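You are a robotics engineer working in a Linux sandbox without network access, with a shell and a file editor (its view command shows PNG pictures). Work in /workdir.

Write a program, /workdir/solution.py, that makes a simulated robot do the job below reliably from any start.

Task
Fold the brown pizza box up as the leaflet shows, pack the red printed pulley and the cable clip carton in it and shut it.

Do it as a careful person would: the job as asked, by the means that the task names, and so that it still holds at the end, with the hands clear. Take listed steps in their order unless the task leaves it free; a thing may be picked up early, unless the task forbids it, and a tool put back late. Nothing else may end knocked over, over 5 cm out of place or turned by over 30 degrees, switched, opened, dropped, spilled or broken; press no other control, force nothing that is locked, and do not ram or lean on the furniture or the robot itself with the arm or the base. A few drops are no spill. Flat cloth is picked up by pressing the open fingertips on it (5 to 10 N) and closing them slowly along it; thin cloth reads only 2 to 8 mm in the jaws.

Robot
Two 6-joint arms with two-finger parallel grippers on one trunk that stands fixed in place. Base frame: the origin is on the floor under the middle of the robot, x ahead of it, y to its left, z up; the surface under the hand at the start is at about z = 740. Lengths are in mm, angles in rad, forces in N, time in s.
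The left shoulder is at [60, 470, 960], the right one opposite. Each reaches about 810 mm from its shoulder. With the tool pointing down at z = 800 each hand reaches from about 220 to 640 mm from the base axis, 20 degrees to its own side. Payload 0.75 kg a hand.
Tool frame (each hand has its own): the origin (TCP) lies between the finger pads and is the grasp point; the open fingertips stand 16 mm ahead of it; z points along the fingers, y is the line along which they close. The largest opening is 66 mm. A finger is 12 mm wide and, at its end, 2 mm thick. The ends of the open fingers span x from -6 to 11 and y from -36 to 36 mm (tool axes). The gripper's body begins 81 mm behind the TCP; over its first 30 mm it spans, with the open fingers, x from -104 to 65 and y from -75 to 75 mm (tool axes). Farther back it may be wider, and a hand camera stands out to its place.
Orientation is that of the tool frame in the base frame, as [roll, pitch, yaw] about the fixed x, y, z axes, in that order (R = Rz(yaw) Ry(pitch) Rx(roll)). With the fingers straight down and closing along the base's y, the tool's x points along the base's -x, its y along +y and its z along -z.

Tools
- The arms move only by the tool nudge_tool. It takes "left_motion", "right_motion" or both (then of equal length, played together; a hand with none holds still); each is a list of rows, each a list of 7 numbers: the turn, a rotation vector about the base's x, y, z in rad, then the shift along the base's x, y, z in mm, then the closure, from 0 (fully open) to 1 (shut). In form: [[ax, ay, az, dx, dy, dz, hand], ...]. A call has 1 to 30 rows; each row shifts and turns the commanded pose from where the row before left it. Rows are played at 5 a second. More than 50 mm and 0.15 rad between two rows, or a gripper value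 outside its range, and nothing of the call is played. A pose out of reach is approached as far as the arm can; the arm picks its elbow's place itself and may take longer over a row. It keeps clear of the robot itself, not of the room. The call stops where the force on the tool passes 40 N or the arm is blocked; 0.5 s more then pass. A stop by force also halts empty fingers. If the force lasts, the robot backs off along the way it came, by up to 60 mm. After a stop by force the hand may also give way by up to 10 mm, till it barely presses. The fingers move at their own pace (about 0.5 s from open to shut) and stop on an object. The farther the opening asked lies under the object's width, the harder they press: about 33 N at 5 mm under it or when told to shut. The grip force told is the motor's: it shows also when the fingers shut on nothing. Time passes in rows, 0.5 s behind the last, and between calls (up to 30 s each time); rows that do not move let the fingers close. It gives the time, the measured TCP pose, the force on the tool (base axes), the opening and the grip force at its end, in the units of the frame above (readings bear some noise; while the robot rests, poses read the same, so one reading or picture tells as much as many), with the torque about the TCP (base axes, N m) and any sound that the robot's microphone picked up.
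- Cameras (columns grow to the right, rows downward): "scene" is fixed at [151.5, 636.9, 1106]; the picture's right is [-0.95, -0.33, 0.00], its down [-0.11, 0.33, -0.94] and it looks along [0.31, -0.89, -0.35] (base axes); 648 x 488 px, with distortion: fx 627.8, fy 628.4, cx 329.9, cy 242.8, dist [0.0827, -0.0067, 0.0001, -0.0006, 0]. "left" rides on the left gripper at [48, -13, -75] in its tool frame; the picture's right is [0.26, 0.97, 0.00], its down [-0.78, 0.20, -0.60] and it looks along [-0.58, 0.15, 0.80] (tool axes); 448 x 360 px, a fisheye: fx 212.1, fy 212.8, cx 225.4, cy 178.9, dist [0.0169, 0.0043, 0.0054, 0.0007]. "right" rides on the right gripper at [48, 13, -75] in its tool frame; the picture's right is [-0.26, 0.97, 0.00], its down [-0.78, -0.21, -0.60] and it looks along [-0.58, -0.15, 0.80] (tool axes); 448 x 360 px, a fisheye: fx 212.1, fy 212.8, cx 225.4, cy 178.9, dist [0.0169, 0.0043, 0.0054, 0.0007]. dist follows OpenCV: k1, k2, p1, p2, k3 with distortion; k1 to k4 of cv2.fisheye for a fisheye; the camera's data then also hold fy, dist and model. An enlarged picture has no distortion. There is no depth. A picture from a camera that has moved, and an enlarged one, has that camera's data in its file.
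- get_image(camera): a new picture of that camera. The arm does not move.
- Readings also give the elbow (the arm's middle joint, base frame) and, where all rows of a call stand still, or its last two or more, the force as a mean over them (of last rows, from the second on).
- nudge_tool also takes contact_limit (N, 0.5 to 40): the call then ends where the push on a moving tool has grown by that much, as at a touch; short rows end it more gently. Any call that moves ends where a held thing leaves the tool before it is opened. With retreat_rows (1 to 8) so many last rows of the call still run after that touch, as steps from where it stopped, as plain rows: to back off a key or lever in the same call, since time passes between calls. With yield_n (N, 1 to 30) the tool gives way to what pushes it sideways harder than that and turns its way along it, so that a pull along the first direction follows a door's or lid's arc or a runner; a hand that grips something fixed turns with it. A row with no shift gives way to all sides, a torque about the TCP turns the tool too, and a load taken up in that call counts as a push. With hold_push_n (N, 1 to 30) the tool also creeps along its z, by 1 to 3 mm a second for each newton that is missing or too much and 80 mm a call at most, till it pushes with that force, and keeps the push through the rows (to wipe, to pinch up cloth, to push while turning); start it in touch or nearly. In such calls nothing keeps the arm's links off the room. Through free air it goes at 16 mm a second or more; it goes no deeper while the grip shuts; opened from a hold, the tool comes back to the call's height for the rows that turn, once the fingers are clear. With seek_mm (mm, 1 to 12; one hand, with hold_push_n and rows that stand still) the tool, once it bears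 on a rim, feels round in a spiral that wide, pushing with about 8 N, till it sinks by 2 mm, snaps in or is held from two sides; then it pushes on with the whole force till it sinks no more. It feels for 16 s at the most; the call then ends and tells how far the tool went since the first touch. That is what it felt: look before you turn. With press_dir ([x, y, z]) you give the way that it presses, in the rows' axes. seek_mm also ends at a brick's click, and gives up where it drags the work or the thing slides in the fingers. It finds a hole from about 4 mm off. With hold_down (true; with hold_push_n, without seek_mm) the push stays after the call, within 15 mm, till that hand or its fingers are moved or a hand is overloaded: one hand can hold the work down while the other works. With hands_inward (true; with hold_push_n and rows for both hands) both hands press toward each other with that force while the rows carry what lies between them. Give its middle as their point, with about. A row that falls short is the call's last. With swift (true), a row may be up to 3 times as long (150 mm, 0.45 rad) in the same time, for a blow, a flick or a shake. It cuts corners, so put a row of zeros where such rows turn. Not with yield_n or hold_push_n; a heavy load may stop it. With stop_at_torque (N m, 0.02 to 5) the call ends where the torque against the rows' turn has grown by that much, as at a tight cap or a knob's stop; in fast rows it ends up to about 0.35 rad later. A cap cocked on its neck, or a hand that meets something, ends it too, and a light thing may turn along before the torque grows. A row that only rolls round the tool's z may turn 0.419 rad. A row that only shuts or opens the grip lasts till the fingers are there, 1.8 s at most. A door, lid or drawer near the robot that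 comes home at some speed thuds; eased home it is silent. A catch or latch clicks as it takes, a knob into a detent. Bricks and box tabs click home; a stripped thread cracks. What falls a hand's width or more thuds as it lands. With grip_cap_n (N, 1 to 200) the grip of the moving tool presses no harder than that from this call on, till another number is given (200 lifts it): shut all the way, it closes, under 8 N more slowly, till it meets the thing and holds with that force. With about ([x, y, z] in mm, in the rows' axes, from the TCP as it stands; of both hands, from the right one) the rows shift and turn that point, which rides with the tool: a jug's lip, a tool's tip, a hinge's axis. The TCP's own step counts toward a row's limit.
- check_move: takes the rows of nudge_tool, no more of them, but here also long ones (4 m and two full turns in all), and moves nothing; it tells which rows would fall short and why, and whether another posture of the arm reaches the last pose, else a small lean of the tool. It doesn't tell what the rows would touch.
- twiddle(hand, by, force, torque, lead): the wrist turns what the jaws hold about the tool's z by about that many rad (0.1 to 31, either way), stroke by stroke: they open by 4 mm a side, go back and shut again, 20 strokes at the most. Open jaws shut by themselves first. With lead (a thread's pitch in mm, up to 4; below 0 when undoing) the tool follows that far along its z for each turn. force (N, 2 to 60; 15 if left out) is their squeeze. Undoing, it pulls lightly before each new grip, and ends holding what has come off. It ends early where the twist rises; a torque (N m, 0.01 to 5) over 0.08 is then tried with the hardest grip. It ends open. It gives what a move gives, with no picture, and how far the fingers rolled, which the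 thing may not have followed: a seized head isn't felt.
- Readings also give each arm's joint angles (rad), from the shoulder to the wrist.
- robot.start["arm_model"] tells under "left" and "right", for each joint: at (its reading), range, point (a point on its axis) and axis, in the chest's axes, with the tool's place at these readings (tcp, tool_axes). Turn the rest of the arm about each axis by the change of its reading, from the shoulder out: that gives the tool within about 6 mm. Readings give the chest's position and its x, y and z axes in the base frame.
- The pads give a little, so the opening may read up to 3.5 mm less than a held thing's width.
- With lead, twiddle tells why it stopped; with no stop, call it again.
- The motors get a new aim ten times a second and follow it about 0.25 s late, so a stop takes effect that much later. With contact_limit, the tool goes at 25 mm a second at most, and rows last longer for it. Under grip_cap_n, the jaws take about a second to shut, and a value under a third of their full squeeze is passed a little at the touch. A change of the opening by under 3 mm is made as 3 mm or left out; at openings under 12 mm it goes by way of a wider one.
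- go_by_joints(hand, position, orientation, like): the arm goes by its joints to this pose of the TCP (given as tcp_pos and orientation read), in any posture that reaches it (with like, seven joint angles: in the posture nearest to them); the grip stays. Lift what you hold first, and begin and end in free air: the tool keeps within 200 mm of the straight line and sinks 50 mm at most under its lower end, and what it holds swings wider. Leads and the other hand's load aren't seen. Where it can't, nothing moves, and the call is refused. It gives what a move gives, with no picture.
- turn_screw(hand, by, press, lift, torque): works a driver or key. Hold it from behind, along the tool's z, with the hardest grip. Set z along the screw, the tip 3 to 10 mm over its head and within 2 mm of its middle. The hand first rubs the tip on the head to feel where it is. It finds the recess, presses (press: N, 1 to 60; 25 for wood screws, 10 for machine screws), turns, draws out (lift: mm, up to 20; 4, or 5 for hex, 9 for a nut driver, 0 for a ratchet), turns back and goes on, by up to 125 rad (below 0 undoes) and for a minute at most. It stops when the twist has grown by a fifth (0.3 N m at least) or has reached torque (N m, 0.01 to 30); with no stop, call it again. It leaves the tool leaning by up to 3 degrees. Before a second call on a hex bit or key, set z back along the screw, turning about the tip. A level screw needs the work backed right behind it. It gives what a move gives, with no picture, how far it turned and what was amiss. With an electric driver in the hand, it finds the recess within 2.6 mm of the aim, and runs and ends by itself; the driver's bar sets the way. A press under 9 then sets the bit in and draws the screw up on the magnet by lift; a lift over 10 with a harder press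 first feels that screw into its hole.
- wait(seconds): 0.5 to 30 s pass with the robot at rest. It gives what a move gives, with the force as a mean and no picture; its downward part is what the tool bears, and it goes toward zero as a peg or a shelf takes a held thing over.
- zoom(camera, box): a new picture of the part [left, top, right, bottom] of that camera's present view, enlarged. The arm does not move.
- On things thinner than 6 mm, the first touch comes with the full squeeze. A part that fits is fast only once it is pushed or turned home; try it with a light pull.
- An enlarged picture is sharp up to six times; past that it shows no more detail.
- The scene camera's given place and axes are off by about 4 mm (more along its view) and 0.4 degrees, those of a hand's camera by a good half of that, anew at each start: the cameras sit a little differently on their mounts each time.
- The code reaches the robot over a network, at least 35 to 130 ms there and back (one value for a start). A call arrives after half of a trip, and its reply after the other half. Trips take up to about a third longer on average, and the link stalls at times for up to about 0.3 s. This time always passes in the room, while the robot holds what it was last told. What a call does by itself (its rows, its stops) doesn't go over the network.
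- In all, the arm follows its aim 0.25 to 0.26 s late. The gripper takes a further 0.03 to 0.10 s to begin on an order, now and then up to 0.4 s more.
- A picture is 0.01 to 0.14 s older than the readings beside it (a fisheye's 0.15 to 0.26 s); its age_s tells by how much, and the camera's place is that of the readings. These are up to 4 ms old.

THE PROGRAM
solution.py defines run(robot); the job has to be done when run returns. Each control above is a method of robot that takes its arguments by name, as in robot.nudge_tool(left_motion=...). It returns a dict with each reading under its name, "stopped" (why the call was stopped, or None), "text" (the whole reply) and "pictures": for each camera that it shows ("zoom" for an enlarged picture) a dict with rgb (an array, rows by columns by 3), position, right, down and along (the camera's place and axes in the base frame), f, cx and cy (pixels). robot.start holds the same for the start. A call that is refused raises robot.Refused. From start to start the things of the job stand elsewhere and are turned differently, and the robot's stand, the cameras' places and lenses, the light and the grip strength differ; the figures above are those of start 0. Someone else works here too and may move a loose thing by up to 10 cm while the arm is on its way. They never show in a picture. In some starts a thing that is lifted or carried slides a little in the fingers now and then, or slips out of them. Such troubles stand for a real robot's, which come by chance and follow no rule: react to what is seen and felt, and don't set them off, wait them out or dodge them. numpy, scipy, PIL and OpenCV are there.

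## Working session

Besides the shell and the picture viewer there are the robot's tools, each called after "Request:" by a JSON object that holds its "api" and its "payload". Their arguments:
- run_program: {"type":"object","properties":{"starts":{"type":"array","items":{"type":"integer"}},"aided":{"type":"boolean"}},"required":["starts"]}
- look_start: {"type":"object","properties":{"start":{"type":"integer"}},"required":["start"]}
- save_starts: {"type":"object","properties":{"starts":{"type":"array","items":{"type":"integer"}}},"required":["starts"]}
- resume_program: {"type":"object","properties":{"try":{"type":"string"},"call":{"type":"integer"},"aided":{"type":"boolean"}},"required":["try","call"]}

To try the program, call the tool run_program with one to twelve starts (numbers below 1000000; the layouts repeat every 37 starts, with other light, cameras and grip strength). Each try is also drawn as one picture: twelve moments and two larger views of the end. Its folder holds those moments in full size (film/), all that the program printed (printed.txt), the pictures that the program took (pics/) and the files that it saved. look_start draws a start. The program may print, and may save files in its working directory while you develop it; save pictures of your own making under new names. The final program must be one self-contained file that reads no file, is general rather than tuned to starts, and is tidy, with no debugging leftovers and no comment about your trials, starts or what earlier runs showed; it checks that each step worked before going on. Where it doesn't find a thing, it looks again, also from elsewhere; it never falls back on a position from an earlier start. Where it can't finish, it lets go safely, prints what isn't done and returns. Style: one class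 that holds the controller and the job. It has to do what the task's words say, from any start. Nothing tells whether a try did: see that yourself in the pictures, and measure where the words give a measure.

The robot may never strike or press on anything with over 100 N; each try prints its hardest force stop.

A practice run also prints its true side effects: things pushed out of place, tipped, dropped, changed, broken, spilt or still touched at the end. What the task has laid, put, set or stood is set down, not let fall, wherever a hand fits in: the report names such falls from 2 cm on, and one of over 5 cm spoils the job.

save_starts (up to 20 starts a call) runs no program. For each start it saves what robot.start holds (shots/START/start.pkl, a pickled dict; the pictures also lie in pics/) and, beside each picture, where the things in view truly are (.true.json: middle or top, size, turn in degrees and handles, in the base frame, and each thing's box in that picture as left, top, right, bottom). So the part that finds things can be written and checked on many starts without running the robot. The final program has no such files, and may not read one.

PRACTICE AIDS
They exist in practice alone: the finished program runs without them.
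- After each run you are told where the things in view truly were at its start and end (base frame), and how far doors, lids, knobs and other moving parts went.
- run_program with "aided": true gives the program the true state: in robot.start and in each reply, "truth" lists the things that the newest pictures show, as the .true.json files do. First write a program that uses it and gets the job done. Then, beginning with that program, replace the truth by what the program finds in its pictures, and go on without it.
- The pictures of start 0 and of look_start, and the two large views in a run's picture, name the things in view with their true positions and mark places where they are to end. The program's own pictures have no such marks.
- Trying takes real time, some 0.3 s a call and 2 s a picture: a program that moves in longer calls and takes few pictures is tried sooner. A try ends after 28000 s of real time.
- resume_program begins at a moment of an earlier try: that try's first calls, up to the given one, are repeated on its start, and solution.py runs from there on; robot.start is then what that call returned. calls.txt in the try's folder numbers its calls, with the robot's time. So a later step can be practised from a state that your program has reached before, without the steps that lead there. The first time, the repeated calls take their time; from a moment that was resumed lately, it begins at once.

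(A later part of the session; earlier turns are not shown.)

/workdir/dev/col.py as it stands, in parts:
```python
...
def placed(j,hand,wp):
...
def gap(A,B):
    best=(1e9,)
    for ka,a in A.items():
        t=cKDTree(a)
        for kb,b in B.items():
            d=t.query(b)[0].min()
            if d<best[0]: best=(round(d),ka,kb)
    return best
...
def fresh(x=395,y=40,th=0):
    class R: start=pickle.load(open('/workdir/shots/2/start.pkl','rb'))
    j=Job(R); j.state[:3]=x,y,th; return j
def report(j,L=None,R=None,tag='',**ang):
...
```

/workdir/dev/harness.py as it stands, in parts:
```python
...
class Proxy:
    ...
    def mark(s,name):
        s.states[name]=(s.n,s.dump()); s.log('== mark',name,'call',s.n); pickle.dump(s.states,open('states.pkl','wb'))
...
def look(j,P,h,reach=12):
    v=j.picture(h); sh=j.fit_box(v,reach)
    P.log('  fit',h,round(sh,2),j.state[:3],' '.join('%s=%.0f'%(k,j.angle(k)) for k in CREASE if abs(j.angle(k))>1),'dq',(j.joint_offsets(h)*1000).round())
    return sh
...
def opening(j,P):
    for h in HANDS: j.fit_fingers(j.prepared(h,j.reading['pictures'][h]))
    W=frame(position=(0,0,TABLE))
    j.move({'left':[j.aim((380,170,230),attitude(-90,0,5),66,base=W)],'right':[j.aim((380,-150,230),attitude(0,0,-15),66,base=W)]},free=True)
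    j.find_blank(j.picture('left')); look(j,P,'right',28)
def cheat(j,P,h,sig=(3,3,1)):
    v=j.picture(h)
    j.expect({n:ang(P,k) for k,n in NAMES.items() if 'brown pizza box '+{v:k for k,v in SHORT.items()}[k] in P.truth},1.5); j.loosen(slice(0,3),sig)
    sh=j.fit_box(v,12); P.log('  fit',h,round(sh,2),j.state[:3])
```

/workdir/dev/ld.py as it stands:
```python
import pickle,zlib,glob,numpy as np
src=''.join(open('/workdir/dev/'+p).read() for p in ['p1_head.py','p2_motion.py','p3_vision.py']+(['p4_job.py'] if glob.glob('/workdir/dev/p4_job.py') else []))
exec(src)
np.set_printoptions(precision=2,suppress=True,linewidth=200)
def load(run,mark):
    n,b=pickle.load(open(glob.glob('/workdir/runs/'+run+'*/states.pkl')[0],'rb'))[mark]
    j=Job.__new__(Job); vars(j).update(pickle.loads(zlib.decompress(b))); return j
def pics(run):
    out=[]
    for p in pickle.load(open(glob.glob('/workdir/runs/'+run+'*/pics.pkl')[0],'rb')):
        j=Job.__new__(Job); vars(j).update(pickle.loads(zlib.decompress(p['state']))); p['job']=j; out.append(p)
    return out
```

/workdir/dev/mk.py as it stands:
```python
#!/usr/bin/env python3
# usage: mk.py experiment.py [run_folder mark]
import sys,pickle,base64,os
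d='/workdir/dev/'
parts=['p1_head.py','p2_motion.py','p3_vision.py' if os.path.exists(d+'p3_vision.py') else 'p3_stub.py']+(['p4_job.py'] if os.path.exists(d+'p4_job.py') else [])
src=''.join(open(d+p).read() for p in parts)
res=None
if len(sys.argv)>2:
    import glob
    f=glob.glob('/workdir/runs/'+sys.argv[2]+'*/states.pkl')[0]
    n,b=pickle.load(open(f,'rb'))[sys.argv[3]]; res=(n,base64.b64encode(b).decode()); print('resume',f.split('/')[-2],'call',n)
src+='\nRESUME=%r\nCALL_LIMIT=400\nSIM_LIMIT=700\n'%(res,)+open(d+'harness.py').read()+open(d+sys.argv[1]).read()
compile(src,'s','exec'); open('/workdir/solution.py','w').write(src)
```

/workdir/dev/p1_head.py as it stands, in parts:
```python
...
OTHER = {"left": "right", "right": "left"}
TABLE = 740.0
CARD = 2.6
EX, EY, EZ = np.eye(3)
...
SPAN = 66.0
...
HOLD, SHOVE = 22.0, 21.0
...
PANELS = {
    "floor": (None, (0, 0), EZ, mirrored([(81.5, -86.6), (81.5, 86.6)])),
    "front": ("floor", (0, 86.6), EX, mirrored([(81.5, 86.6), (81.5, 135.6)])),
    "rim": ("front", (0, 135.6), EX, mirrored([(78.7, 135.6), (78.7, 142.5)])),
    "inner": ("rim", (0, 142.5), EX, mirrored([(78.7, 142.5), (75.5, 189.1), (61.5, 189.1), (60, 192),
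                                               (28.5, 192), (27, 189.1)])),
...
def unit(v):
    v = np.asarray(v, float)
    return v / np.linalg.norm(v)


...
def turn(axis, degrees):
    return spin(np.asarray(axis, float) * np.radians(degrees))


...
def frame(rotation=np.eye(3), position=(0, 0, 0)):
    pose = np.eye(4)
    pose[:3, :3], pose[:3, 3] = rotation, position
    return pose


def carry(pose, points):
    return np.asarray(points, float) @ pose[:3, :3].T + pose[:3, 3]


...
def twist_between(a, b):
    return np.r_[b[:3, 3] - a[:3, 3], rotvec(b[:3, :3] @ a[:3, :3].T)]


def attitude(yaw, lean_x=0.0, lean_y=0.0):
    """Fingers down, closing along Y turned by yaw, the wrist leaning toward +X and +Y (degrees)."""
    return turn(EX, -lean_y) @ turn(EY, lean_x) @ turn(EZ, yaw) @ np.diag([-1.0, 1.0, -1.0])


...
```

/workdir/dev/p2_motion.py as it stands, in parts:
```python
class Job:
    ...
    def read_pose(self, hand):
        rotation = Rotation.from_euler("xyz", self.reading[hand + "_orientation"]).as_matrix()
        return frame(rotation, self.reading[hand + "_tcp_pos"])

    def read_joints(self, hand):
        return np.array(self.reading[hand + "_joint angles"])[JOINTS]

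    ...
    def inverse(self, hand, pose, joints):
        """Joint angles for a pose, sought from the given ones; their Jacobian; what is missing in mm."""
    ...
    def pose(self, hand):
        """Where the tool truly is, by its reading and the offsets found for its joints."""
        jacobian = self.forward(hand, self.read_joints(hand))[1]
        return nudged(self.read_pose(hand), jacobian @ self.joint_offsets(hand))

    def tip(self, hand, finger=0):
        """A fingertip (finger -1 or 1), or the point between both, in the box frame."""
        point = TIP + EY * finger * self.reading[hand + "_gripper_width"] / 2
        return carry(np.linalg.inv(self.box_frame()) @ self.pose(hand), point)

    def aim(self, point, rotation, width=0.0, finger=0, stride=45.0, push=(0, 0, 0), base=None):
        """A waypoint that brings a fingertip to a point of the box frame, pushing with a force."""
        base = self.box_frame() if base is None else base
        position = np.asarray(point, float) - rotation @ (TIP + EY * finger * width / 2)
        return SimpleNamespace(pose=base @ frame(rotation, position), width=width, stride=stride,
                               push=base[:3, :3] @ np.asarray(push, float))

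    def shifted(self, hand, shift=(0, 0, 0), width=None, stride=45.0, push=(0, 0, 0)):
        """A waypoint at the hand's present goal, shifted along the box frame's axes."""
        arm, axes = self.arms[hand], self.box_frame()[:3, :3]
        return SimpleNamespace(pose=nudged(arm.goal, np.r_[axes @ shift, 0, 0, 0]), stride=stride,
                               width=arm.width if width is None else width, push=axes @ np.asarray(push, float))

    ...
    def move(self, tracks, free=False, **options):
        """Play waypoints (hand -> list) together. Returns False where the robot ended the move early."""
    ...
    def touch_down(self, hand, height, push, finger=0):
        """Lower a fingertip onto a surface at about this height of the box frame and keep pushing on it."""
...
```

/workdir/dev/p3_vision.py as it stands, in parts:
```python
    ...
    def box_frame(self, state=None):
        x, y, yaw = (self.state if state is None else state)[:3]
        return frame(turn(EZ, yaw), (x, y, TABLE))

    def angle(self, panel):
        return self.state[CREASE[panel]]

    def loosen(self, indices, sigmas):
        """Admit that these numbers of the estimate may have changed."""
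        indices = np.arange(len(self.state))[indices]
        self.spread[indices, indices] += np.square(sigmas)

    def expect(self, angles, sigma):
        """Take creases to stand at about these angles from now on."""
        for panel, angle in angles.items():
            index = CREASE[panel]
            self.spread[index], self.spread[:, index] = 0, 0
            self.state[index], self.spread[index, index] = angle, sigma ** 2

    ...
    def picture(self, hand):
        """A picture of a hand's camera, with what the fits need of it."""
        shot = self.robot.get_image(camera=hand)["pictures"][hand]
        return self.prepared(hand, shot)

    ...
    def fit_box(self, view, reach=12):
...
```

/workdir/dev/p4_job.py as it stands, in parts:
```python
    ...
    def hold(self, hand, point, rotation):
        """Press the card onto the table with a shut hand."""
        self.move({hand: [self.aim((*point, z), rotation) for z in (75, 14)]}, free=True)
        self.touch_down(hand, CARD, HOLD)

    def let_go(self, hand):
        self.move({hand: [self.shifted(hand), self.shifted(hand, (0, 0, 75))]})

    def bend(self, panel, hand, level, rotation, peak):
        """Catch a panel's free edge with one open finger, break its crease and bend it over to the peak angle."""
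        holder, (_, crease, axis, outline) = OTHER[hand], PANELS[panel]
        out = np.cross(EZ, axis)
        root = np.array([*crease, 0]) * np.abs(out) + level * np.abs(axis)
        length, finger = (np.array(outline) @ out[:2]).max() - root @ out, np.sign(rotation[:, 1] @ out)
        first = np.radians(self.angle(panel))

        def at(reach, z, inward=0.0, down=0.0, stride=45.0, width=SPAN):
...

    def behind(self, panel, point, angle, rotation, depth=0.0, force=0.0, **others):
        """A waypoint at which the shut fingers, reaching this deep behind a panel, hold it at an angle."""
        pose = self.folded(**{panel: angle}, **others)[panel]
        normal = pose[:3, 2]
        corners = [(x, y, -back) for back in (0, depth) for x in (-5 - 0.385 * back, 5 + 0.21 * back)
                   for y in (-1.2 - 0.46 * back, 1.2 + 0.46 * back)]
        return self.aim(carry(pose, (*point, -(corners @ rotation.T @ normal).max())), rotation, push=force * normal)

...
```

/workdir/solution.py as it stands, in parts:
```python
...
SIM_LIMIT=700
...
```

```bash
cd /workdir/dev; cat > an3.py <<'E'
from ld import *
from col import fresh
import sys
j=fresh()
for run in ('026_start2','026_start9','025_start2','024_start2','023_start2','023_start39','022_start2'):
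    for n,r,c in pickle.load(open('/workdir/runs/%s/raw.pkl'%run,'rb')):
        j.reading=r
        tw=twist_between(j.read_pose('left'),c['left'])
        if np.linalg.norm(tw[:3])>45 or 'blocked' in r['text']:
            q=j.read_joints('left'); qc=j.inverse('left',c['left'],q)[0]
            print(run,n,'%.0f mm %.2f rad'%(np.linalg.norm(tw[:3]),np.linalg.norm(tw[3:])),((qc-q)*1000).round(),r['left_force'],(r['stopped'] or '')[:60])
E
python3 an3.py; sed -n 14,18p ../runs/026_start9/calls.txt | cut -c1-400
```

```text
026_start2 15 76 mm 0.12 rad [128.   1.  16.  -3.  18.  27.] [17.6, 3.8, 2.1] 
026_start2 16 77 mm 0.11 rad [128. -15.  20.   3.  20.  34.] [25.8, -1.3, -3.9] 
026_start2 17 77 mm 0.11 rad [128. -20.  30.   5.  10.  25.] [23.0, -0.8, -2.4] 
026_start2 18 76 mm 0.12 rad [127. -18.  29.   5.   7.  20.] [20.3, 2.4, 0.5] 
026_start2 19 75 mm 0.11 rad [126.  -9.  18.   7.   6.  19.] [20.1, 2.2, 2.7] 
026_start2 38 57 mm 0.11 rad [-106.    8.  -26.  -84.  -38.   48.] [-24.9, 4.9, 8.9] 
026_start2 39 64 mm 0.13 rad [-102.  -32.  -28.  -86.  -34.   50.] [-19.4, -1.5, -4.6] 
026_start2 40 62 mm 0.13 rad [-100.  -23.  -32.  -92.  -32.   55.] [-20.9, -0.5, -1.2] 
026_start2 41 59 mm 0.12 rad [-96. -15. -30. -84. -38.  41.] [-21.6, 3.4, 4.5] 
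026_start2 42 53 mm 0.11 rad [-88.   1. -29. -80. -41.  48.] [-24.0, 8.3, 14.1] 
026_start2 43 55 mm 0.09 rad [105.  44.  35. -49. -27.  69.] [-1.4, 0.3, -3.6] stopped in row 3 (left hand): the force on the tool passed i
026_start9 15 86 mm 0.12 rad [136.   2.  12.   7.  10.  27.] [21.6, -0.6, 3.3] 
026_start9 16 88 mm 0.12 rad [137. -33.  21.   6.  28.  44.] [7.2, -5.2, 3.0] stopped in row 1 (left hand): the arm was blocked (hand on s
026_start9 39 67 mm 0.11 rad [-130.   21.  -20.  -13.  -35.  -27.] [-23.3, 4.2, 7.0] 
026_start9 40 71 mm 0.12 rad [-125.  -26.  -29.  -18.  -21.  -30.] [-2.3, 3.9, 6.9] stopped in row 3 (left hand): the arm was blocked (hand on s
026_start9 55 68 mm 0.06 rad [ 149.   62. -207. -277.   75.  449.] [-0.5, -0.6, 5.2] stopped in row 3 (left hand): the force on the tool passed i
025_start2 15 77 mm 0.12 rad [128.  -4.  16.  -0.  19.  29.] [23.3, 0.5, -0.9] 
025_start2 16 77 mm 0.11 rad [128. -15.  17.   3.  20.  34.] [22.7, 0.9, -2.5] 
025_start2 17 76 mm 0.11 rad [129. -19.  22.   0.  11.  25.] [22.1, 0.4, -2.2] 
025_start2 18 75 mm 0.11 rad [126. -21.  18.   1.   8.  23.] [18.3, 3.1, -0.5] 
025_start2 32 49 mm 0.09 rad [-103.   19.  -20.   -4.  -30.  -22.] [-18.7, 2.7, 0.9] 
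023_start2 14 53 mm 0.10 rad [-104.   15.  -25. -104.  -17.   78.] [-22.8, 3.7, 10.9] 
023_start2 15 59 mm 0.11 rad [-101.  -28.  -26.  -95.  -17.   61.] [-18.8, -1.0, -5.1] 
023_start2 16 58 mm 0.11 rad [-101.  -24.  -26.  -97.  -20.   61.] [-20.0, -0.1, -3.0] 
023_start2 17 51 mm 0.11 rad [ -90.   -4.  -26. -103.  -22.   75.] [-20.9, 5.6, 8.4] 
023_start39 14 58 mm 0.11 rad [-111.  -10.  -14. -113.  -27.   77.] [-19.0, -3.7, 0.3] 
023_start39 15 58 mm 0.12 rad [-104.  -28.  -22.  -99.  -23.   68.] [-17.2, -2.8, -5.4] 
023_start39 16 58 mm 0.12 rad [-100.  -19.  -24. -107.  -29.   75.] [-19.9, -2.4, -3.1] 
023_start39 17 52 mm 0.11 rad [-92.  -2. -24. -94. -30.  67.] [-21.7, 4.7, 7.5] 
023_start39 18 51 mm 0.10 rad [-92.  19. -25. -89. -34.  57.] [-24.8, 9.1, 18.1] 
022_start2 28 70 mm 0.09 rad [137. -49.  51.  41.   7.  33.] [-0.2, 3.6, 1.9] stopped in row 3 (right hand): the force on the tool passed 
022_start2 35 45 mm 0.08 rad [-69. -56.  -8. -19.  15.  -2.] [-1.2, -1.1, 0.8] stopped in row 7 (right hand): the force on the tool passed 
022_start2 42 59 mm 0.10 rad [-110.    5.  -44.  -44.  -15.    1.] [-0.8, 1.0, 4.7] stopped in row 4 (left hand): the arm was blocked (hand on s
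022_start2 53 50 mm 0.04 rad [101. -72.  66.  13.   4.  54.] [-1.9, 3.9, 0.4] stopped in row 3 (right hand): the force on the tool passed 
022_start2 62 70 mm 0.09 rad [134. -56.  90.  36.  -5.  34.] [-1.2, 3.6, 1.8] stopped in row 3 (right hand): the force on the tool passed 
14 15.5 s nudge_tool
15 16.9 s nudge_tool
16 17.7 s nudge_tool
17 20.3 s nudge_tool
18 21.8 s nudge_tool
```

```bash
cd /workdir/dev; cat > t4.py <<'E'
from col import *
j=fresh(); print(j.arms['left'].limits.T, j.arms['right'].limits.T)
for bx,by,th in ((385,50,-6),(395,110,0)):
  j=fresh(bx,by,th); print(bx,by)
  for sg,R in ((1,attitude(-82,8,28)),(-1,attitude(-98,-8,18))):
    report(j,j.aim((sg*136,55,0),R,66,sg),None,'hook')
    for yaw in (-90,-60,-30,0,30):
        B=attitude(yaw,0,-37)
        H=j.aim((-18*sg,45,2.6),B)
        print(sg,yaw,[gap(placed(j,'left',j.aim(p,R,w,sg))[0],placed(j,'right',H)[0])[0] for p,w in (((sg*125,55,20),66),((sg*90,30,35),66),((sg*50,55,26),30))],end=' ')
        report(j,None,H,near_wall=0,far_wall=78*(sg<0))
E
python3 t4.py
```

```text
[[-3.05 -1.82  0.03 -3.05 -1.83 -3.05]
 [ 3.05  1.22  3.11  3.05  2.2   3.05]] [[-3.05 -1.82  0.03 -3.05 -1.83 -3.05]
 [ 3.05  1.22  3.11  3.05  2.2   3.05]]
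385 50
hook | l q[ 0.5  1.   1.   0.6  1.1 -1.3] reach 554 minx 280 z 50
1 -90 [40, 3, 11]  | r q[1.  1.  1.2 0.7 0.5 2.1] reach 529 minx 185 z 29 card(28, bracket, back)
1 -60 [24, 1, 22]  | r q[1.  1.  1.2 0.7 0.5 1.6] reach 530 minx 186 z 31 card(29, bracket, back)
1 -30 [24, 1, 14]  | r q[1.  1.  1.2 0.7 0.5 1.1] reach 532 minx 187 z 27 card(26, rail, floor)
1 0 [26, 1, 12]  | r q[1.  1.  1.2 0.7 0.5 0.6] reach 533 minx 187 z 32 card(30, rail, floor)
1 30 [28, 3, 2]  | r q[1.  1.  1.2 0.6 0.5 0. ] reach 534 minx 186 z 30 card(29, rail, floor)
hook | l q[ 1.   0.5  2.1  0.4  0.3 -1.2] reach 356 minx 132 z 61
-1 -90 [29, 6, 18]  | r q[0.9 1.  1.1 0.6 0.6 2.1] reach 547 minx 204 z 29 card(6, rail, far wall)
-1 -60 [34, 1, 3]  | r q[0.9 1.  1.1 0.6 0.6 1.6] reach 548 minx 205 z 31 card(2, bracket, far back ear)
-1 -30 [21, 0, 4]  | r q[0.9 1.  1.1 0.6 0.6 1.1] reach 550 minx 205 z 27 card(5, bracket, far wall)
-1 0 [23, 1, 4]  | r q[0.9 1.  1.1 0.6 0.6 0.6] reach 551 minx 205 z 32 card(30, rail, floor)
-1 30 [11, 0, 2]  | r q[0.9 1.  1.  0.6 0.6 0.1] reach 552 minx 205 z 30 card(5, rail, far wall)
395 110
hook | l q[ 0.4  0.9  1.3  0.6  1.  -1.4] reach 515 minx 279 z 50
1 -90 [40, 3, 11]  | r q[1.  1.2 0.7 0.5 0.7 2.3] reach 587 minx 191 z 29 card(28, bracket, back)
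1 -60 [24, 1, 22]  | r q[1.  1.2 0.7 0.5 0.7 1.8] reach 588 minx 192 z 31 card(29, bracket, back)
1 -30 [24, 1, 14]  | r q[1.  1.2 0.6 0.5 0.8 1.2] LIM reach 590 minx 192 z 27 card(26, rail, floor)
1 0 [26, 1, 12]  | r q[1.  1.2 0.6 0.5 0.8 0.7] LIM reach 592 minx 192 z 32 card(30, rail, floor)
1 30 [28, 3, 2]  | r q[1.  1.2 0.6 0.5 0.8 0.2] LIM reach 593 minx 192 z 30 card(29, rail, floor)
hook | l q[ 0.9  0.4  2.2  0.5  0.2 -1.2] reach 317 minx 133 z 61
-1 -90 [29, 6, 18]  | r q[0.9 1.5 0.1 0.4 1.  2.4] LIM reach 607 minx 206 z 29 MISS1 card(6, rail, far wall)
-1 -60 [34, 1, 3]  | r q[0.9 1.4 0.2 0.4 1.  1.8] LIM reach 609 minx 208 z 31 MISS6 card(2, bracket, far back ear)
-1 -30 [21, 0, 4]  | r q[ 0.9  1.6 -0.1  0.4  1.1  1.4] LIM reach 610 minx 204 z 27 MISS4 card(5, bracket, far wall)
-1 0 [23, 1, 4]  | r q[0.9 1.5 0.1 0.4 1.  0.8] LIM reach 612 minx 207 z 32 MISS8 card(30, rail, floor)
-1 30 [11, 0, 2]  | r q[0.9 1.3 0.5 0.5 0.9 0.2] LIM reach 613 minx 207 z 30 MISS7 card(5, rail, far wall)
```

```bash
cd /workdir/dev; python3 - <<'E'
s=open('p4_job.py').read()
a=s.index('    def bend('); b=s.index('    def behind(')
s=s[:a]+'''    def leaning(self, hand, places, yaw=-90, least=10):
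        """An attitude in the base frame that leans toward the shoulder as far as it takes to reach these places."""
        ways = self.arms[hand].points[0][:2] - np.array(places)[:, :2]
        way = ways[np.linalg.norm(ways, axis=1).argmax()]
        lean = max(least, np.degrees(np.arcsin(np.clip((np.linalg.norm(way) - 550) / 216, 0, 0.62))))
        way = unit(way) if lean > least else unit(way * (0, 1))
        return turn(np.cross(EZ, (*way, 0)), lean) @ attitude(yaw)

    def drag(self, target, spots):
        """Slide the box to x, y and yaw under both hands, which bear on these spots of it."""
        world, start = frame(position=TABLE * EZ), self.state[:3].copy()
        distance = np.linalg.norm((target - start) * (1, 1, 3))
        stages = [self.box_frame(place) for place in np.linspace(start, target, int(distance / 12) + 2)]
        paths = {hand: np.array([carry(stage, (*spot, 0)) - TABLE * EZ for stage in stages]) for hand, spot in spots.items()}
        rotations = {hand: self.leaning(hand, path, least=15) for hand, path in paths.items()}
        self.move({hand: [self.aim(path[0] + z * EZ, rotations[hand], base=world) for z in (90, 16)]
                   for hand, path in paths.items()}, free=True)
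        tracks = {}
        for hand, path in paths.items():
            self.touch_down(hand, CARD, 7)
            offset = self.arms[hand].goal[:3, 3] - self.aim(path[0], rotations[hand], base=world).pose[:3, 3]
            pull = 2.5 * (path[-1] - path[0]) / max(np.linalg.norm(path[-1] - path[0]), 10)
            tracks[hand] = [self.aim(point + offset, rotations[hand], push=pull - 7 * EZ, base=world) for point in path[1:]]
            tracks[hand] += [self.aim(path[-1] + offset + z * EZ, rotations[hand], push=-down * EZ, base=world)
                             for z, down in ((0, 5), (0, 5), (6, 0), (40, 0))]
        self.move(tracks)
        self.state[:3] = target
        self.loosen(slice(0, 3), [8, 8, 3])

    def hook(self, panel, hand, level, rotation):
        """The geometry of catching a panel's free edge with one open finger."""
        _, crease, axis, outline = PANELS[panel]
        out = np.cross(EZ, axis)
        root = np.array([*crease, 0]) * np.abs(out) + level * np.abs(axis)
        finger = np.sign(rotation[:, 1] @ out)

        def at(reach, z, inward=0.0, down=0.0, stride=45.0, width=SPAN):
            return self.aim(root + reach * out + z * EZ, rotation, width, finger, stride, -inward * out - down * EZ)

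        def brace(force):
            return self.shifted(OTHER[hand], push=force * out - HOLD * EZ)

        return at, brace, (np.array(outline) @ out[:2]).max() - root @ out, finger

    def crack(self, panel, hand, level, rotation):
        """Shove a flat panel's edge and raise it till its crease gives, so that it stays a little off the table."""
        at, brace, length, finger = self.hook(panel, hand, level, rotation)
        self.move({hand: [at(length + 8, 75), at(length + 8, 14)]}, free=True)
        self.loosen(slice(0, 3), [2, 2, 0.7])
        self.fit_box(self.picture(hand))
        self.move({hand: [at(length + 5, 8)]}, free=True)
        ground = self.touch_down(hand, 0, 4, finger)
        shares = (0.2, 0.4, 0.7, 1)
        self.move({hand: [at(length, ground, SHOVE * share, 4) for share in shares],
                   OTHER[hand]: [brace(0.7 * SHOVE * (share - 0.2)) for share in shares]})
        start, goal, height = self.tip(hand, finger), 0.0, 0.0
        for _ in range(8):
            goal += np.clip(0.6 * (0.56 * length - height), 2.5, 13)
            self.move({hand: [at(np.sqrt(length ** 2 - height ** 2) - 2, ground + goal, SHOVE, 0, 2.5)]})
            height = self.tip(hand, finger)[2] - start[2]
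            if height > 0.52 * length:
                break
        peak = np.arcsin(min(height / length, 0.9))
        easing = ((0.1, 0.9), (0.18, 0.7), (0.26, 0.5), (0.34, 0.3), (0.42, 0.1))
        self.move({hand: [at(length * np.cos(peak - back), ground + length * np.sin(peak - back), share * SHOVE)
                          for back, share in easing] + [at(length + 7, ground + length * np.sin(peak - 0.42))],
                   OTHER[hand]: [brace(0.56 * SHOVE * share) for _, share in easing] + [brace(0)]})
        self.expect({panel: np.degrees(peak) - 25}, 4)

    def bend(self, panel, hand, level, rotation, peak):
        """Reach under a panel's raised edge with one open finger and bend it over to the peak angle."""
        at, brace, length, finger = self.hook(panel, hand, level, rotation)
        first = np.radians(self.angle(panel))
        edge, ground = length * np.cos(first), max(length * np.sin(first) - 10, 0)
        self.move({hand: [at(edge + 7, max(ground, 8))]}, free=True)
        ground = self.touch_down(hand, 0, 4, finger) if ground < 4 else ground
        reserve = length * np.sin(first) - ground
        self.move({hand: [at(edge, ground, force, 2) for force in (3, 6)]})
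        angles = np.linspace(first, np.radians(70), 14)
        forces = np.interp(angles - first, np.radians([0, 15, 35, 55]), [8, 13, 11, 6])
        self.move({hand: [at(length * np.cos(a) - 1, length * np.sin(a) - reserve, force) for a, force in zip(angles, forces)],
                   OTHER[hand]: [brace(0.5 * force) for force in forces]})
        radius = length - 10
        angles = np.radians(np.linspace(75, peak, 8))
        self.move({hand: [at(radius * np.cos(a) + 1.3 * np.sin(a), 1.3 + radius * np.sin(a) - 1.3 * np.cos(a),
                             5 * np.sin(a), -5 * np.cos(a), width=30) for a in angles],
                   OTHER[hand]: [brace(0)]})
        self.move({hand: [at(0, length, width=30), at(10, length + 30, width=30)]})
        self.expect({panel: 0.6 * peak - 8}, 8)

'''+s[b:]
open('p4_job.py','w').write(s)
s=open('harness.py').read()
s+='''
def align(j,P,target):
    for k in range(3):
        err=j.state[:3]-target
        if np.abs(err/(7,10,2.5)).max()<1: break
        spots={}
        for h,Y in (('left',100),('right',-130)):
            x=carry(j.box_frame(),(0,Y,0))[0]; spots[h]=(np.clip(350-x,-55,55),Y)
        j.drag(np.array(target,float),spots)
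        j.move({'left':[j.aim((0,90,140),attitude(-90,0,10),66)],'right':[j.aim((0,-130,140),attitude(-90,0,-20),66)]},free=True)
        look(j,P,'left',28); look(j,P,'right')
'''
open('harness.py','w').write(s)
E
cat > e11.py <<'E'
CALL_LIMIT=150; SIM_LIMIT=260
def experiment(j,P):
    opening(j,P)
    align(j,P,(388,55,-5))
    P.mark('aligned')
    B=attitude(-90,0,-37)
    for name,sg,R in (('far wall',1,attitude(-82,8,28)),('near wall',-1,attitude(-98,-8,15))):
        j.hold('right',(-15*sg,43),B)
        j.crack(name,'left',52,R)
        cheat(j,P,'left')
        j.bend(name,'left',52,R,142)
        j.let_go('right')
        j.move({'left':[j.aim((0,70,130),attitude(-90,0,15),66)]},free=True)
        cheat(j,P,'left')
    P.mark('walls')
E
./mk.py e11.py
```

```text
(no output)
```

Request:
{"api": "run_program", "payload": {"starts": [0,9,10], "aided": true}}

```text
start 0: the program ran to its end; ended at 90 s after 74 calls; force stops 0; side effects: none; picture: runs/027_start0/film.png
truly, at the start (base frame, mm): brown pizza box middle [380.0, -54.0, 741.0], turned -156.0 degrees; red printed pulley middle [580.0, 16.0, 748.0], turned 78.0 degrees; brown pizza box inside top [381.0, -55.0, 743.0], turned -156.0 degrees; cable clip carton middle [602.0, -98.0, 748.0], turned 87.0 degrees; brown pizza box wall top middle [324.0, 74.0, 741.0], turned to -0.0 degrees (shut 90.0, open 0.0); brown pizza box inner wall middle [313.0, 99.0, 741.0], turned to 0.0 degrees (shut 90.0, open 0.0); brown pizza box front wall middle [335.0, 48.0, 741.0], turned to -0.0 degrees (shut 90.0, open 0.0); brown pizza box left front ear middle [432.0, 92.0, 741.0], turned to -0.0 degrees (shut 90.0, open 0.0); brown pizza box right front ear middle [238.0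, 7.0, 741.0], turned to -0.0 degrees (shut 90.0, open 0.0); brown pizza box left side middle [477.0, -11.0, 741.0], turned to 0.0 degrees (shut 90.0, open 0.0); brown pizza box right side middle [283.0, -96.0, 741.0], turned to 0.0 degrees (shut 90.0, open 0.0); brown pizza box right back ear middle [327.0, -198.0, 741.0], turned to 0.0 degrees (shut 90.0, open 0.0); brown pizza box back wall middle [425.0, -155.0, 741.0], turned to -0.0 degrees (shut 90.0, open 0.0); brown pizza box right lid wing middle [381.0, -294.0, 741.0], turned to 0.0 degrees (shut 90.0, open 0.0); brown pizza box left back ear middle [522.0, -112.0, 741.0], turned to 0.0 degrees (shut 90.0, open 0.0); red scrap tray middle [455.0, 345.0, 754.0], turned -90.0 degrees
truly, at the end (base frame, mm): brown pizza box middle [393.0, 62.0, 742.0], turned 176.0 degrees; red printed pulley middle [580.0, 16.0, 748.0], turned 78.0 degrees; brown pizza box inside top [393.0, 60.0, 743.0], turned 176.0 degrees; cable clip carton middle [602.0, -98.0, 748.0], turned 87.0 degrees; brown pizza box left side middle [483.0, 56.0, 764.0], turned to 68.5 degrees (shut 90.0, open 0.0); brown pizza box front wall middle [400.0, 173.0, 742.0], turned to 0.1 degrees (shut 90.0, open 0.0); brown pizza box right side middle [303.0, 68.0, 765.0], turned to 71.2 degrees (shut 90.0, open 0.0); brown pizza box left front ear middle [491.0, 168.0, 764.0], turned to -0.9 degrees (shut 90.0, open 0.0); brown pizza box wall top middle [401.0, 201.0, 742.0], turned to 0.8 degrees (shut 90.0, open 0.0); brown pizza box right front ear middle [309.0, 180.0, 764.0], turned to -3.4 degrees (shut 90.0, open 0.0); brown pizza box inner wall middle [403.0, 228.0, 742.0], turned to 0.0 degrees (shut 90.0, open 0.0); brown pizza box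 back wall middle [386.0, -49.0, 741.0], turned to -0.0 degrees (shut 90.0, open 0.0); brown pizza box left back ear middle [476.0, -54.0, 764.0], turned to -1.0 degrees (shut 90.0, open 0.0); brown pizza box right back ear middle [295.0, -43.0, 764.0], turned to -3.4 degrees (shut 90.0, open 0.0); red scrap tray middle [455.0, 345.0, 754.0], turned -90.0 degrees; brown pizza box lid middle [379.0, -155.0, 741.0], turned to 0.0 degrees (shut 90.0, open 0.0)
truly, parts that move: brown pizza box wall top turns from 90 (shut) to 0 (open) degrees: -0 at the start, -0 to 0.9 on the way, 0.8 at the end; brown pizza box inner wall turns from 90 (shut) to 0 (open) degrees: 0 at the start, 0 to 0 on the way, 0 at the end; brown pizza box front wall turns from 90 (shut) to 0 (open) degrees: -0 at the start, -0 to 0.2 on the way, 0.1 at the end; brown pizza box left front ear turns from 90 (shut) to 0 (open) degrees: -0 at the start, -2.6 to 0.1 on the way, -0.9 at the end; brown pizza box right front ear turns from 90 (shut) to 0 (open) degrees: -0 at the start, -11.9 to 0.1 on the way, -3.4 at the end; brown pizza box left side turns from 90 (shut) to 0 (open) degrees: 0 at the start, 0 to 136.1 on the way, 68.5 at the end; brown pizza box right side turns from 90 (shut) to 0 (open) degrees: 0 at the start, 0 to 141.7 on the way, 71.2 at the end; brown pizza box right back ear turns from 90 (shut) to 0 (open) degrees: 0 at the start, -11.8 to 0.4 on the way, -3.4 at the end

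start 9: the program ran to its end; ended at 80 s after 62 calls; force stops 1, the hardest at 40 N; side effects: none; picture: runs/027_start9/film.png
truly, at the start (base frame, mm): brown pizza box middle [393.0, 12.0, 741.0], turned 178.0 degrees; red printed pulley middle [570.0, -9.0, 748.0], turned 13.0 degrees; brown pizza box inside top [393.0, 11.0, 743.0], turned 178.0 degrees; cable clip carton middle [612.0, -105.0, 748.0], turned 76.0 degrees; brown pizza box right front ear middle [291.0, 128.0, 741.0], turned to -0.0 degrees (shut 90.0, open 0.0); brown pizza box front wall middle [396.0, 123.0, 741.0], turned to -0.0 degrees (shut 90.0, open 0.0); brown pizza box wall top middle [397.0, 151.0, 741.0], turned to -0.0 degrees (shut 90.0, open 0.0); brown pizza box right side middle [287.0, 16.0, 741.0], turned to 0.0 degrees (shut 90.0, open 0.0); brown pizza box inner wall middle [398.0, 179.0, 741.0], turned to 0.0 degrees (shut 90.0, open 0.0); brown pizza box left front ear middle [502.0, 121.0, 741.0], turned to -0.0 degrees (shut 90.0, open 0.0); brown pizza box left side middle [499.0, 9.0, 741.0], turned to 0.0 degrees (shut 90.0, open 0.0); brown pizza box right back ear middle [283.0, -95.0, 741.0], turned to 0.0 degrees (shut 90.0, open 0.0); brown pizza box back wall middle [389.0, -99.0, 741.0], turned to -0.0 degrees (shut 90.0, open 0.0); brown pizza box right lid wing middle [290.0, -205.0, 741.0], turned to 0.0 degrees (shut 90.0, open 0.0); brown pizza box lid middle [386.0, -205.0, 741.0], turned to 0.0 degrees (shut 90.0, open 0.0); red scrap tray middle [455.0, 295.0, 754.0], turned -90.0 degrees
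truly, at the end (base frame, mm): brown pizza box middle [388.0, 41.0, 741.0], turned 177.0 degrees; red printed pulley middle [570.0, -9.0, 748.0], turned 13.0 degrees; brown pizza box inside top [388.0, 40.0, 743.0], turned 177.0 degrees; cable clip carton middle [612.0, -105.0, 748.0], turned 76.0 degrees; brown pizza box front wall middle [393.0, 153.0, 742.0], turned to 0.2 degrees (shut 90.0, open 0.0); brown pizza box left side middle [494.0, 36.0, 744.0], turned to 6.5 degrees (shut 90.0, open 0.0); brown pizza box wall top middle [394.0, 180.0, 742.0], turned to 0.3 degrees (shut 90.0, open 0.0); brown pizza box right side middle [298.0, 46.0, 765.0], turned to 71.4 degrees (shut 90.0, open 0.0); brown pizza box left front ear middle [499.0, 149.0, 745.0], turned to 0.5 degrees (shut 90.0, open 0.0); brown pizza box right front ear middle [302.0, 158.0, 764.0], turned to -3.7 degrees (shut 90.0, open 0.0); brown pizza box inner wall middle [396.0, 208.0, 742.0], turned to 0.0 degrees (shut 90.0, open 0.0); brown pizza box back wall middle [382.0, -70.0, 741.0], turned to -0.0 degrees (shut 90.0, open 0.0); brown pizza box left back ear middle [488.0, -74.0, 744.0], turned to 0.5 degrees (shut 90.0, open 0.0); brown pizza box right back ear middle [291.0, -65.0, 764.0], turned to -3.7 degrees (shut 90.0, open 0.0); red scrap tray middle [455.0, 295.0, 754.0], turned -90.0 degrees; brown pizza box lid middle [377.0, -176.0, 741.0], turned to 0.0 degrees (shut 90.0, open 0.0)
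truly, parts that move: brown pizza box right front ear turns from 90 (shut) to 0 (open) degrees: -0 at the start, -12.1 to 0.3 on the way, -3.7 at the end; brown pizza box front wall turns from 90 (shut) to 0 (open) degrees: -0 at the start, -0 to 0.6 on the way, 0.2 at the end; brown pizza box wall top turns from 90 (shut) to 0 (open) degrees: -0 at the start, -0 to 0.3 on the way, 0.3 at the end; brown pizza box right side turns from 90 (shut) to 0 (open) degrees: 0 at the start, 0 to 141.8 on the way, 71.4 at the end; brown pizza box inner wall turns from 90 (shut) to 0 (open) degrees: 0 at the start, 0 to 0 on the way, 0 at the end; brown pizza box left front ear turns from 90 (shut) to 0 (open) degrees: -0 at the start, -0 to 0.5 on the way, 0.5 at the end; brown pizza box left side turns from 90 (shut) to 0 (open) degrees: 0 at the start, 0 to 6.5 on the way, 6.5 at the end; brown pizza box right back ear turns from 90 (shut) to 0 (open) degrees: 0 at the start, -12 to 0.5 on the way, -3.7 at the end

start 10: the program ran to its end; ended at 93 s after 76 calls; force stops 0; side effects: none; picture: runs/027_start10/film.png
truly, at the start (base frame, mm): brown pizza box middle [323.0, -103.0, 741.0], turned 148.0 degrees; red printed pulley middle [548.0, 37.0, 748.0], turned 163.0 degrees; brown pizza box inside top [322.0, -105.0, 743.0], turned 148.0 degrees; cable clip carton middle [538.0, -215.0, 748.0], turned -80.0 degrees; brown pizza box right front ear middle [292.0, 48.0, 741.0], turned to -0.0 degrees (shut 90.0, open 0.0); brown pizza box inner wall middle [411.0, 38.0, 741.0], turned to -0.0 degrees (shut 90.0, open 0.0); brown pizza box wall top middle [396.0, 15.0, 741.0], turned to -0.0 degrees (shut 90.0, open 0.0); brown pizza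 box front wall middle [381.0, -9.0, 741.0], turned to -0.0 degrees (shut 90.0, open 0.0); brown pizza box left back ear middle [354.0, -253.0, 741.0], turned to 0.0 degrees (shut 90.0, open 0.0); brown pizza box left side middle [413.0, -159.0, 741.0], turned to -0.0 degrees (shut 90.0, open 0.0); brown pizza box back wall middle [264.0, -198.0, 741.0], turned to -0.0 degrees (shut 90.0, open 0.0); brown pizza box right side middle [233.0, -47.0, 741.0], turned to 0.0 degrees (shut 90.0, open 0.0); brown pizza box left front ear middle [472.0, -64.0, 741.0], turned to -0.0 degrees (shut 90.0, open 0.0); brown pizza box left lid wing middle [288.0, -341.0, 741.0], turned to 0.0 degrees (shut 90.0, open 0.0); brown pizza box lid middle [208.0, -288.0, 741.0], turned to -0.0 degrees (shut 90.0, open 0.0); red scrap tray middle [455.0, 295.0, 754.0], turned -90.0 degrees
truly, at the end (base frame, mm): brown pizza box middle [378.0, 60.0, 742.0], turned 173.0 degrees; red printed pulley middle [548.0, 37.0, 748.0], turned 163.0 degrees; brown pizza box inside top [378.0, 58.0, 743.0], turned 173.0 degrees; cable clip carton middle [538.0, -215.0, 748.0], turned -80.0 degrees; brown pizza box left side middle [469.0, 48.0, 764.0], turned to 67.8 degrees (shut 90.0, open 0.0); brown pizza box front wall middle [393.0, 170.0, 742.0], turned to 0.1 degrees (shut 90.0, open 0.0); brown pizza box right side middle [290.0, 71.0, 765.0], turned to 71.3 degrees (shut 90.0, open 0.0); brown pizza box left front ear middle [484.0, 159.0, 764.0], turned to -1.2 degrees (shut 90.0, open 0.0); brown pizza box wall top middle [397.0, 198.0, 742.0], turned to 0.3 degrees (shut 90.0, open 0.0); brown pizza box right front ear middle [303.0, 183.0, 764.0], turned to -3.6 degrees (shut 90.0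, open 0.0); brown pizza box inner wall middle [400.0, 225.0, 742.0], turned to 0.0 degrees (shut 90.0, open 0.0); brown pizza box back wall middle [364.0, -51.0, 742.0], turned to -0.0 degrees (shut 90.0, open 0.0); brown pizza box left back ear middle [455.0, -62.0, 764.0], turned to -1.2 degrees (shut 90.0, open 0.0); brown pizza box right back ear middle [274.0, -38.0, 764.0], turned to -3.6 degrees (shut 90.0, open 0.0); red scrap tray middle [455.0, 295.0, 754.0], turned -90.0 degrees; brown pizza box lid middle [350.0, -156.0, 741.0], turned to 0.0 degrees (shut 90.0, open 0.0)
truly, parts that move: brown pizza box right front ear turns from 90 (shut) to 0 (open) degrees: -0 at the start, -12.7 to 0.4 on the way, -3.6 at the end; brown pizza box inner wall turns from 90 (shut) to 0 (open) degrees: -0 at the start, -0 to -0 on the way, 0 at the end; brown pizza box wall top turns from 90 (shut) to 0 (open) degrees: -0 at the start, -0 to 0.5 on the way, 0.3 at the end; brown pizza box front wall turns from 90 (shut) to 0 (open) degrees: -0 at the start, -0 to 0.3 on the way, 0.1 at the end; brown pizza box left back ear turns from 90 (shut) to 0 (open) degrees: 0 at the start, -1.4 to 0.5 on the way, -1.2 at the end; brown pizza box left side turns from 90 (shut) to 0 (open) degrees: -0 at the start, -0 to 135.4 on the way, 67.8 at the end; brown pizza box back wall turns from 90 (shut) to 0 (open) degrees: -0 at the start, -0.1 to 0.2 on the way, -0 at the end; brown pizza box right side turns from 90 (shut) to 0 (open) degrees: 0 at the start, 0 to 142.1 on the way, 71.3 at the end
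```

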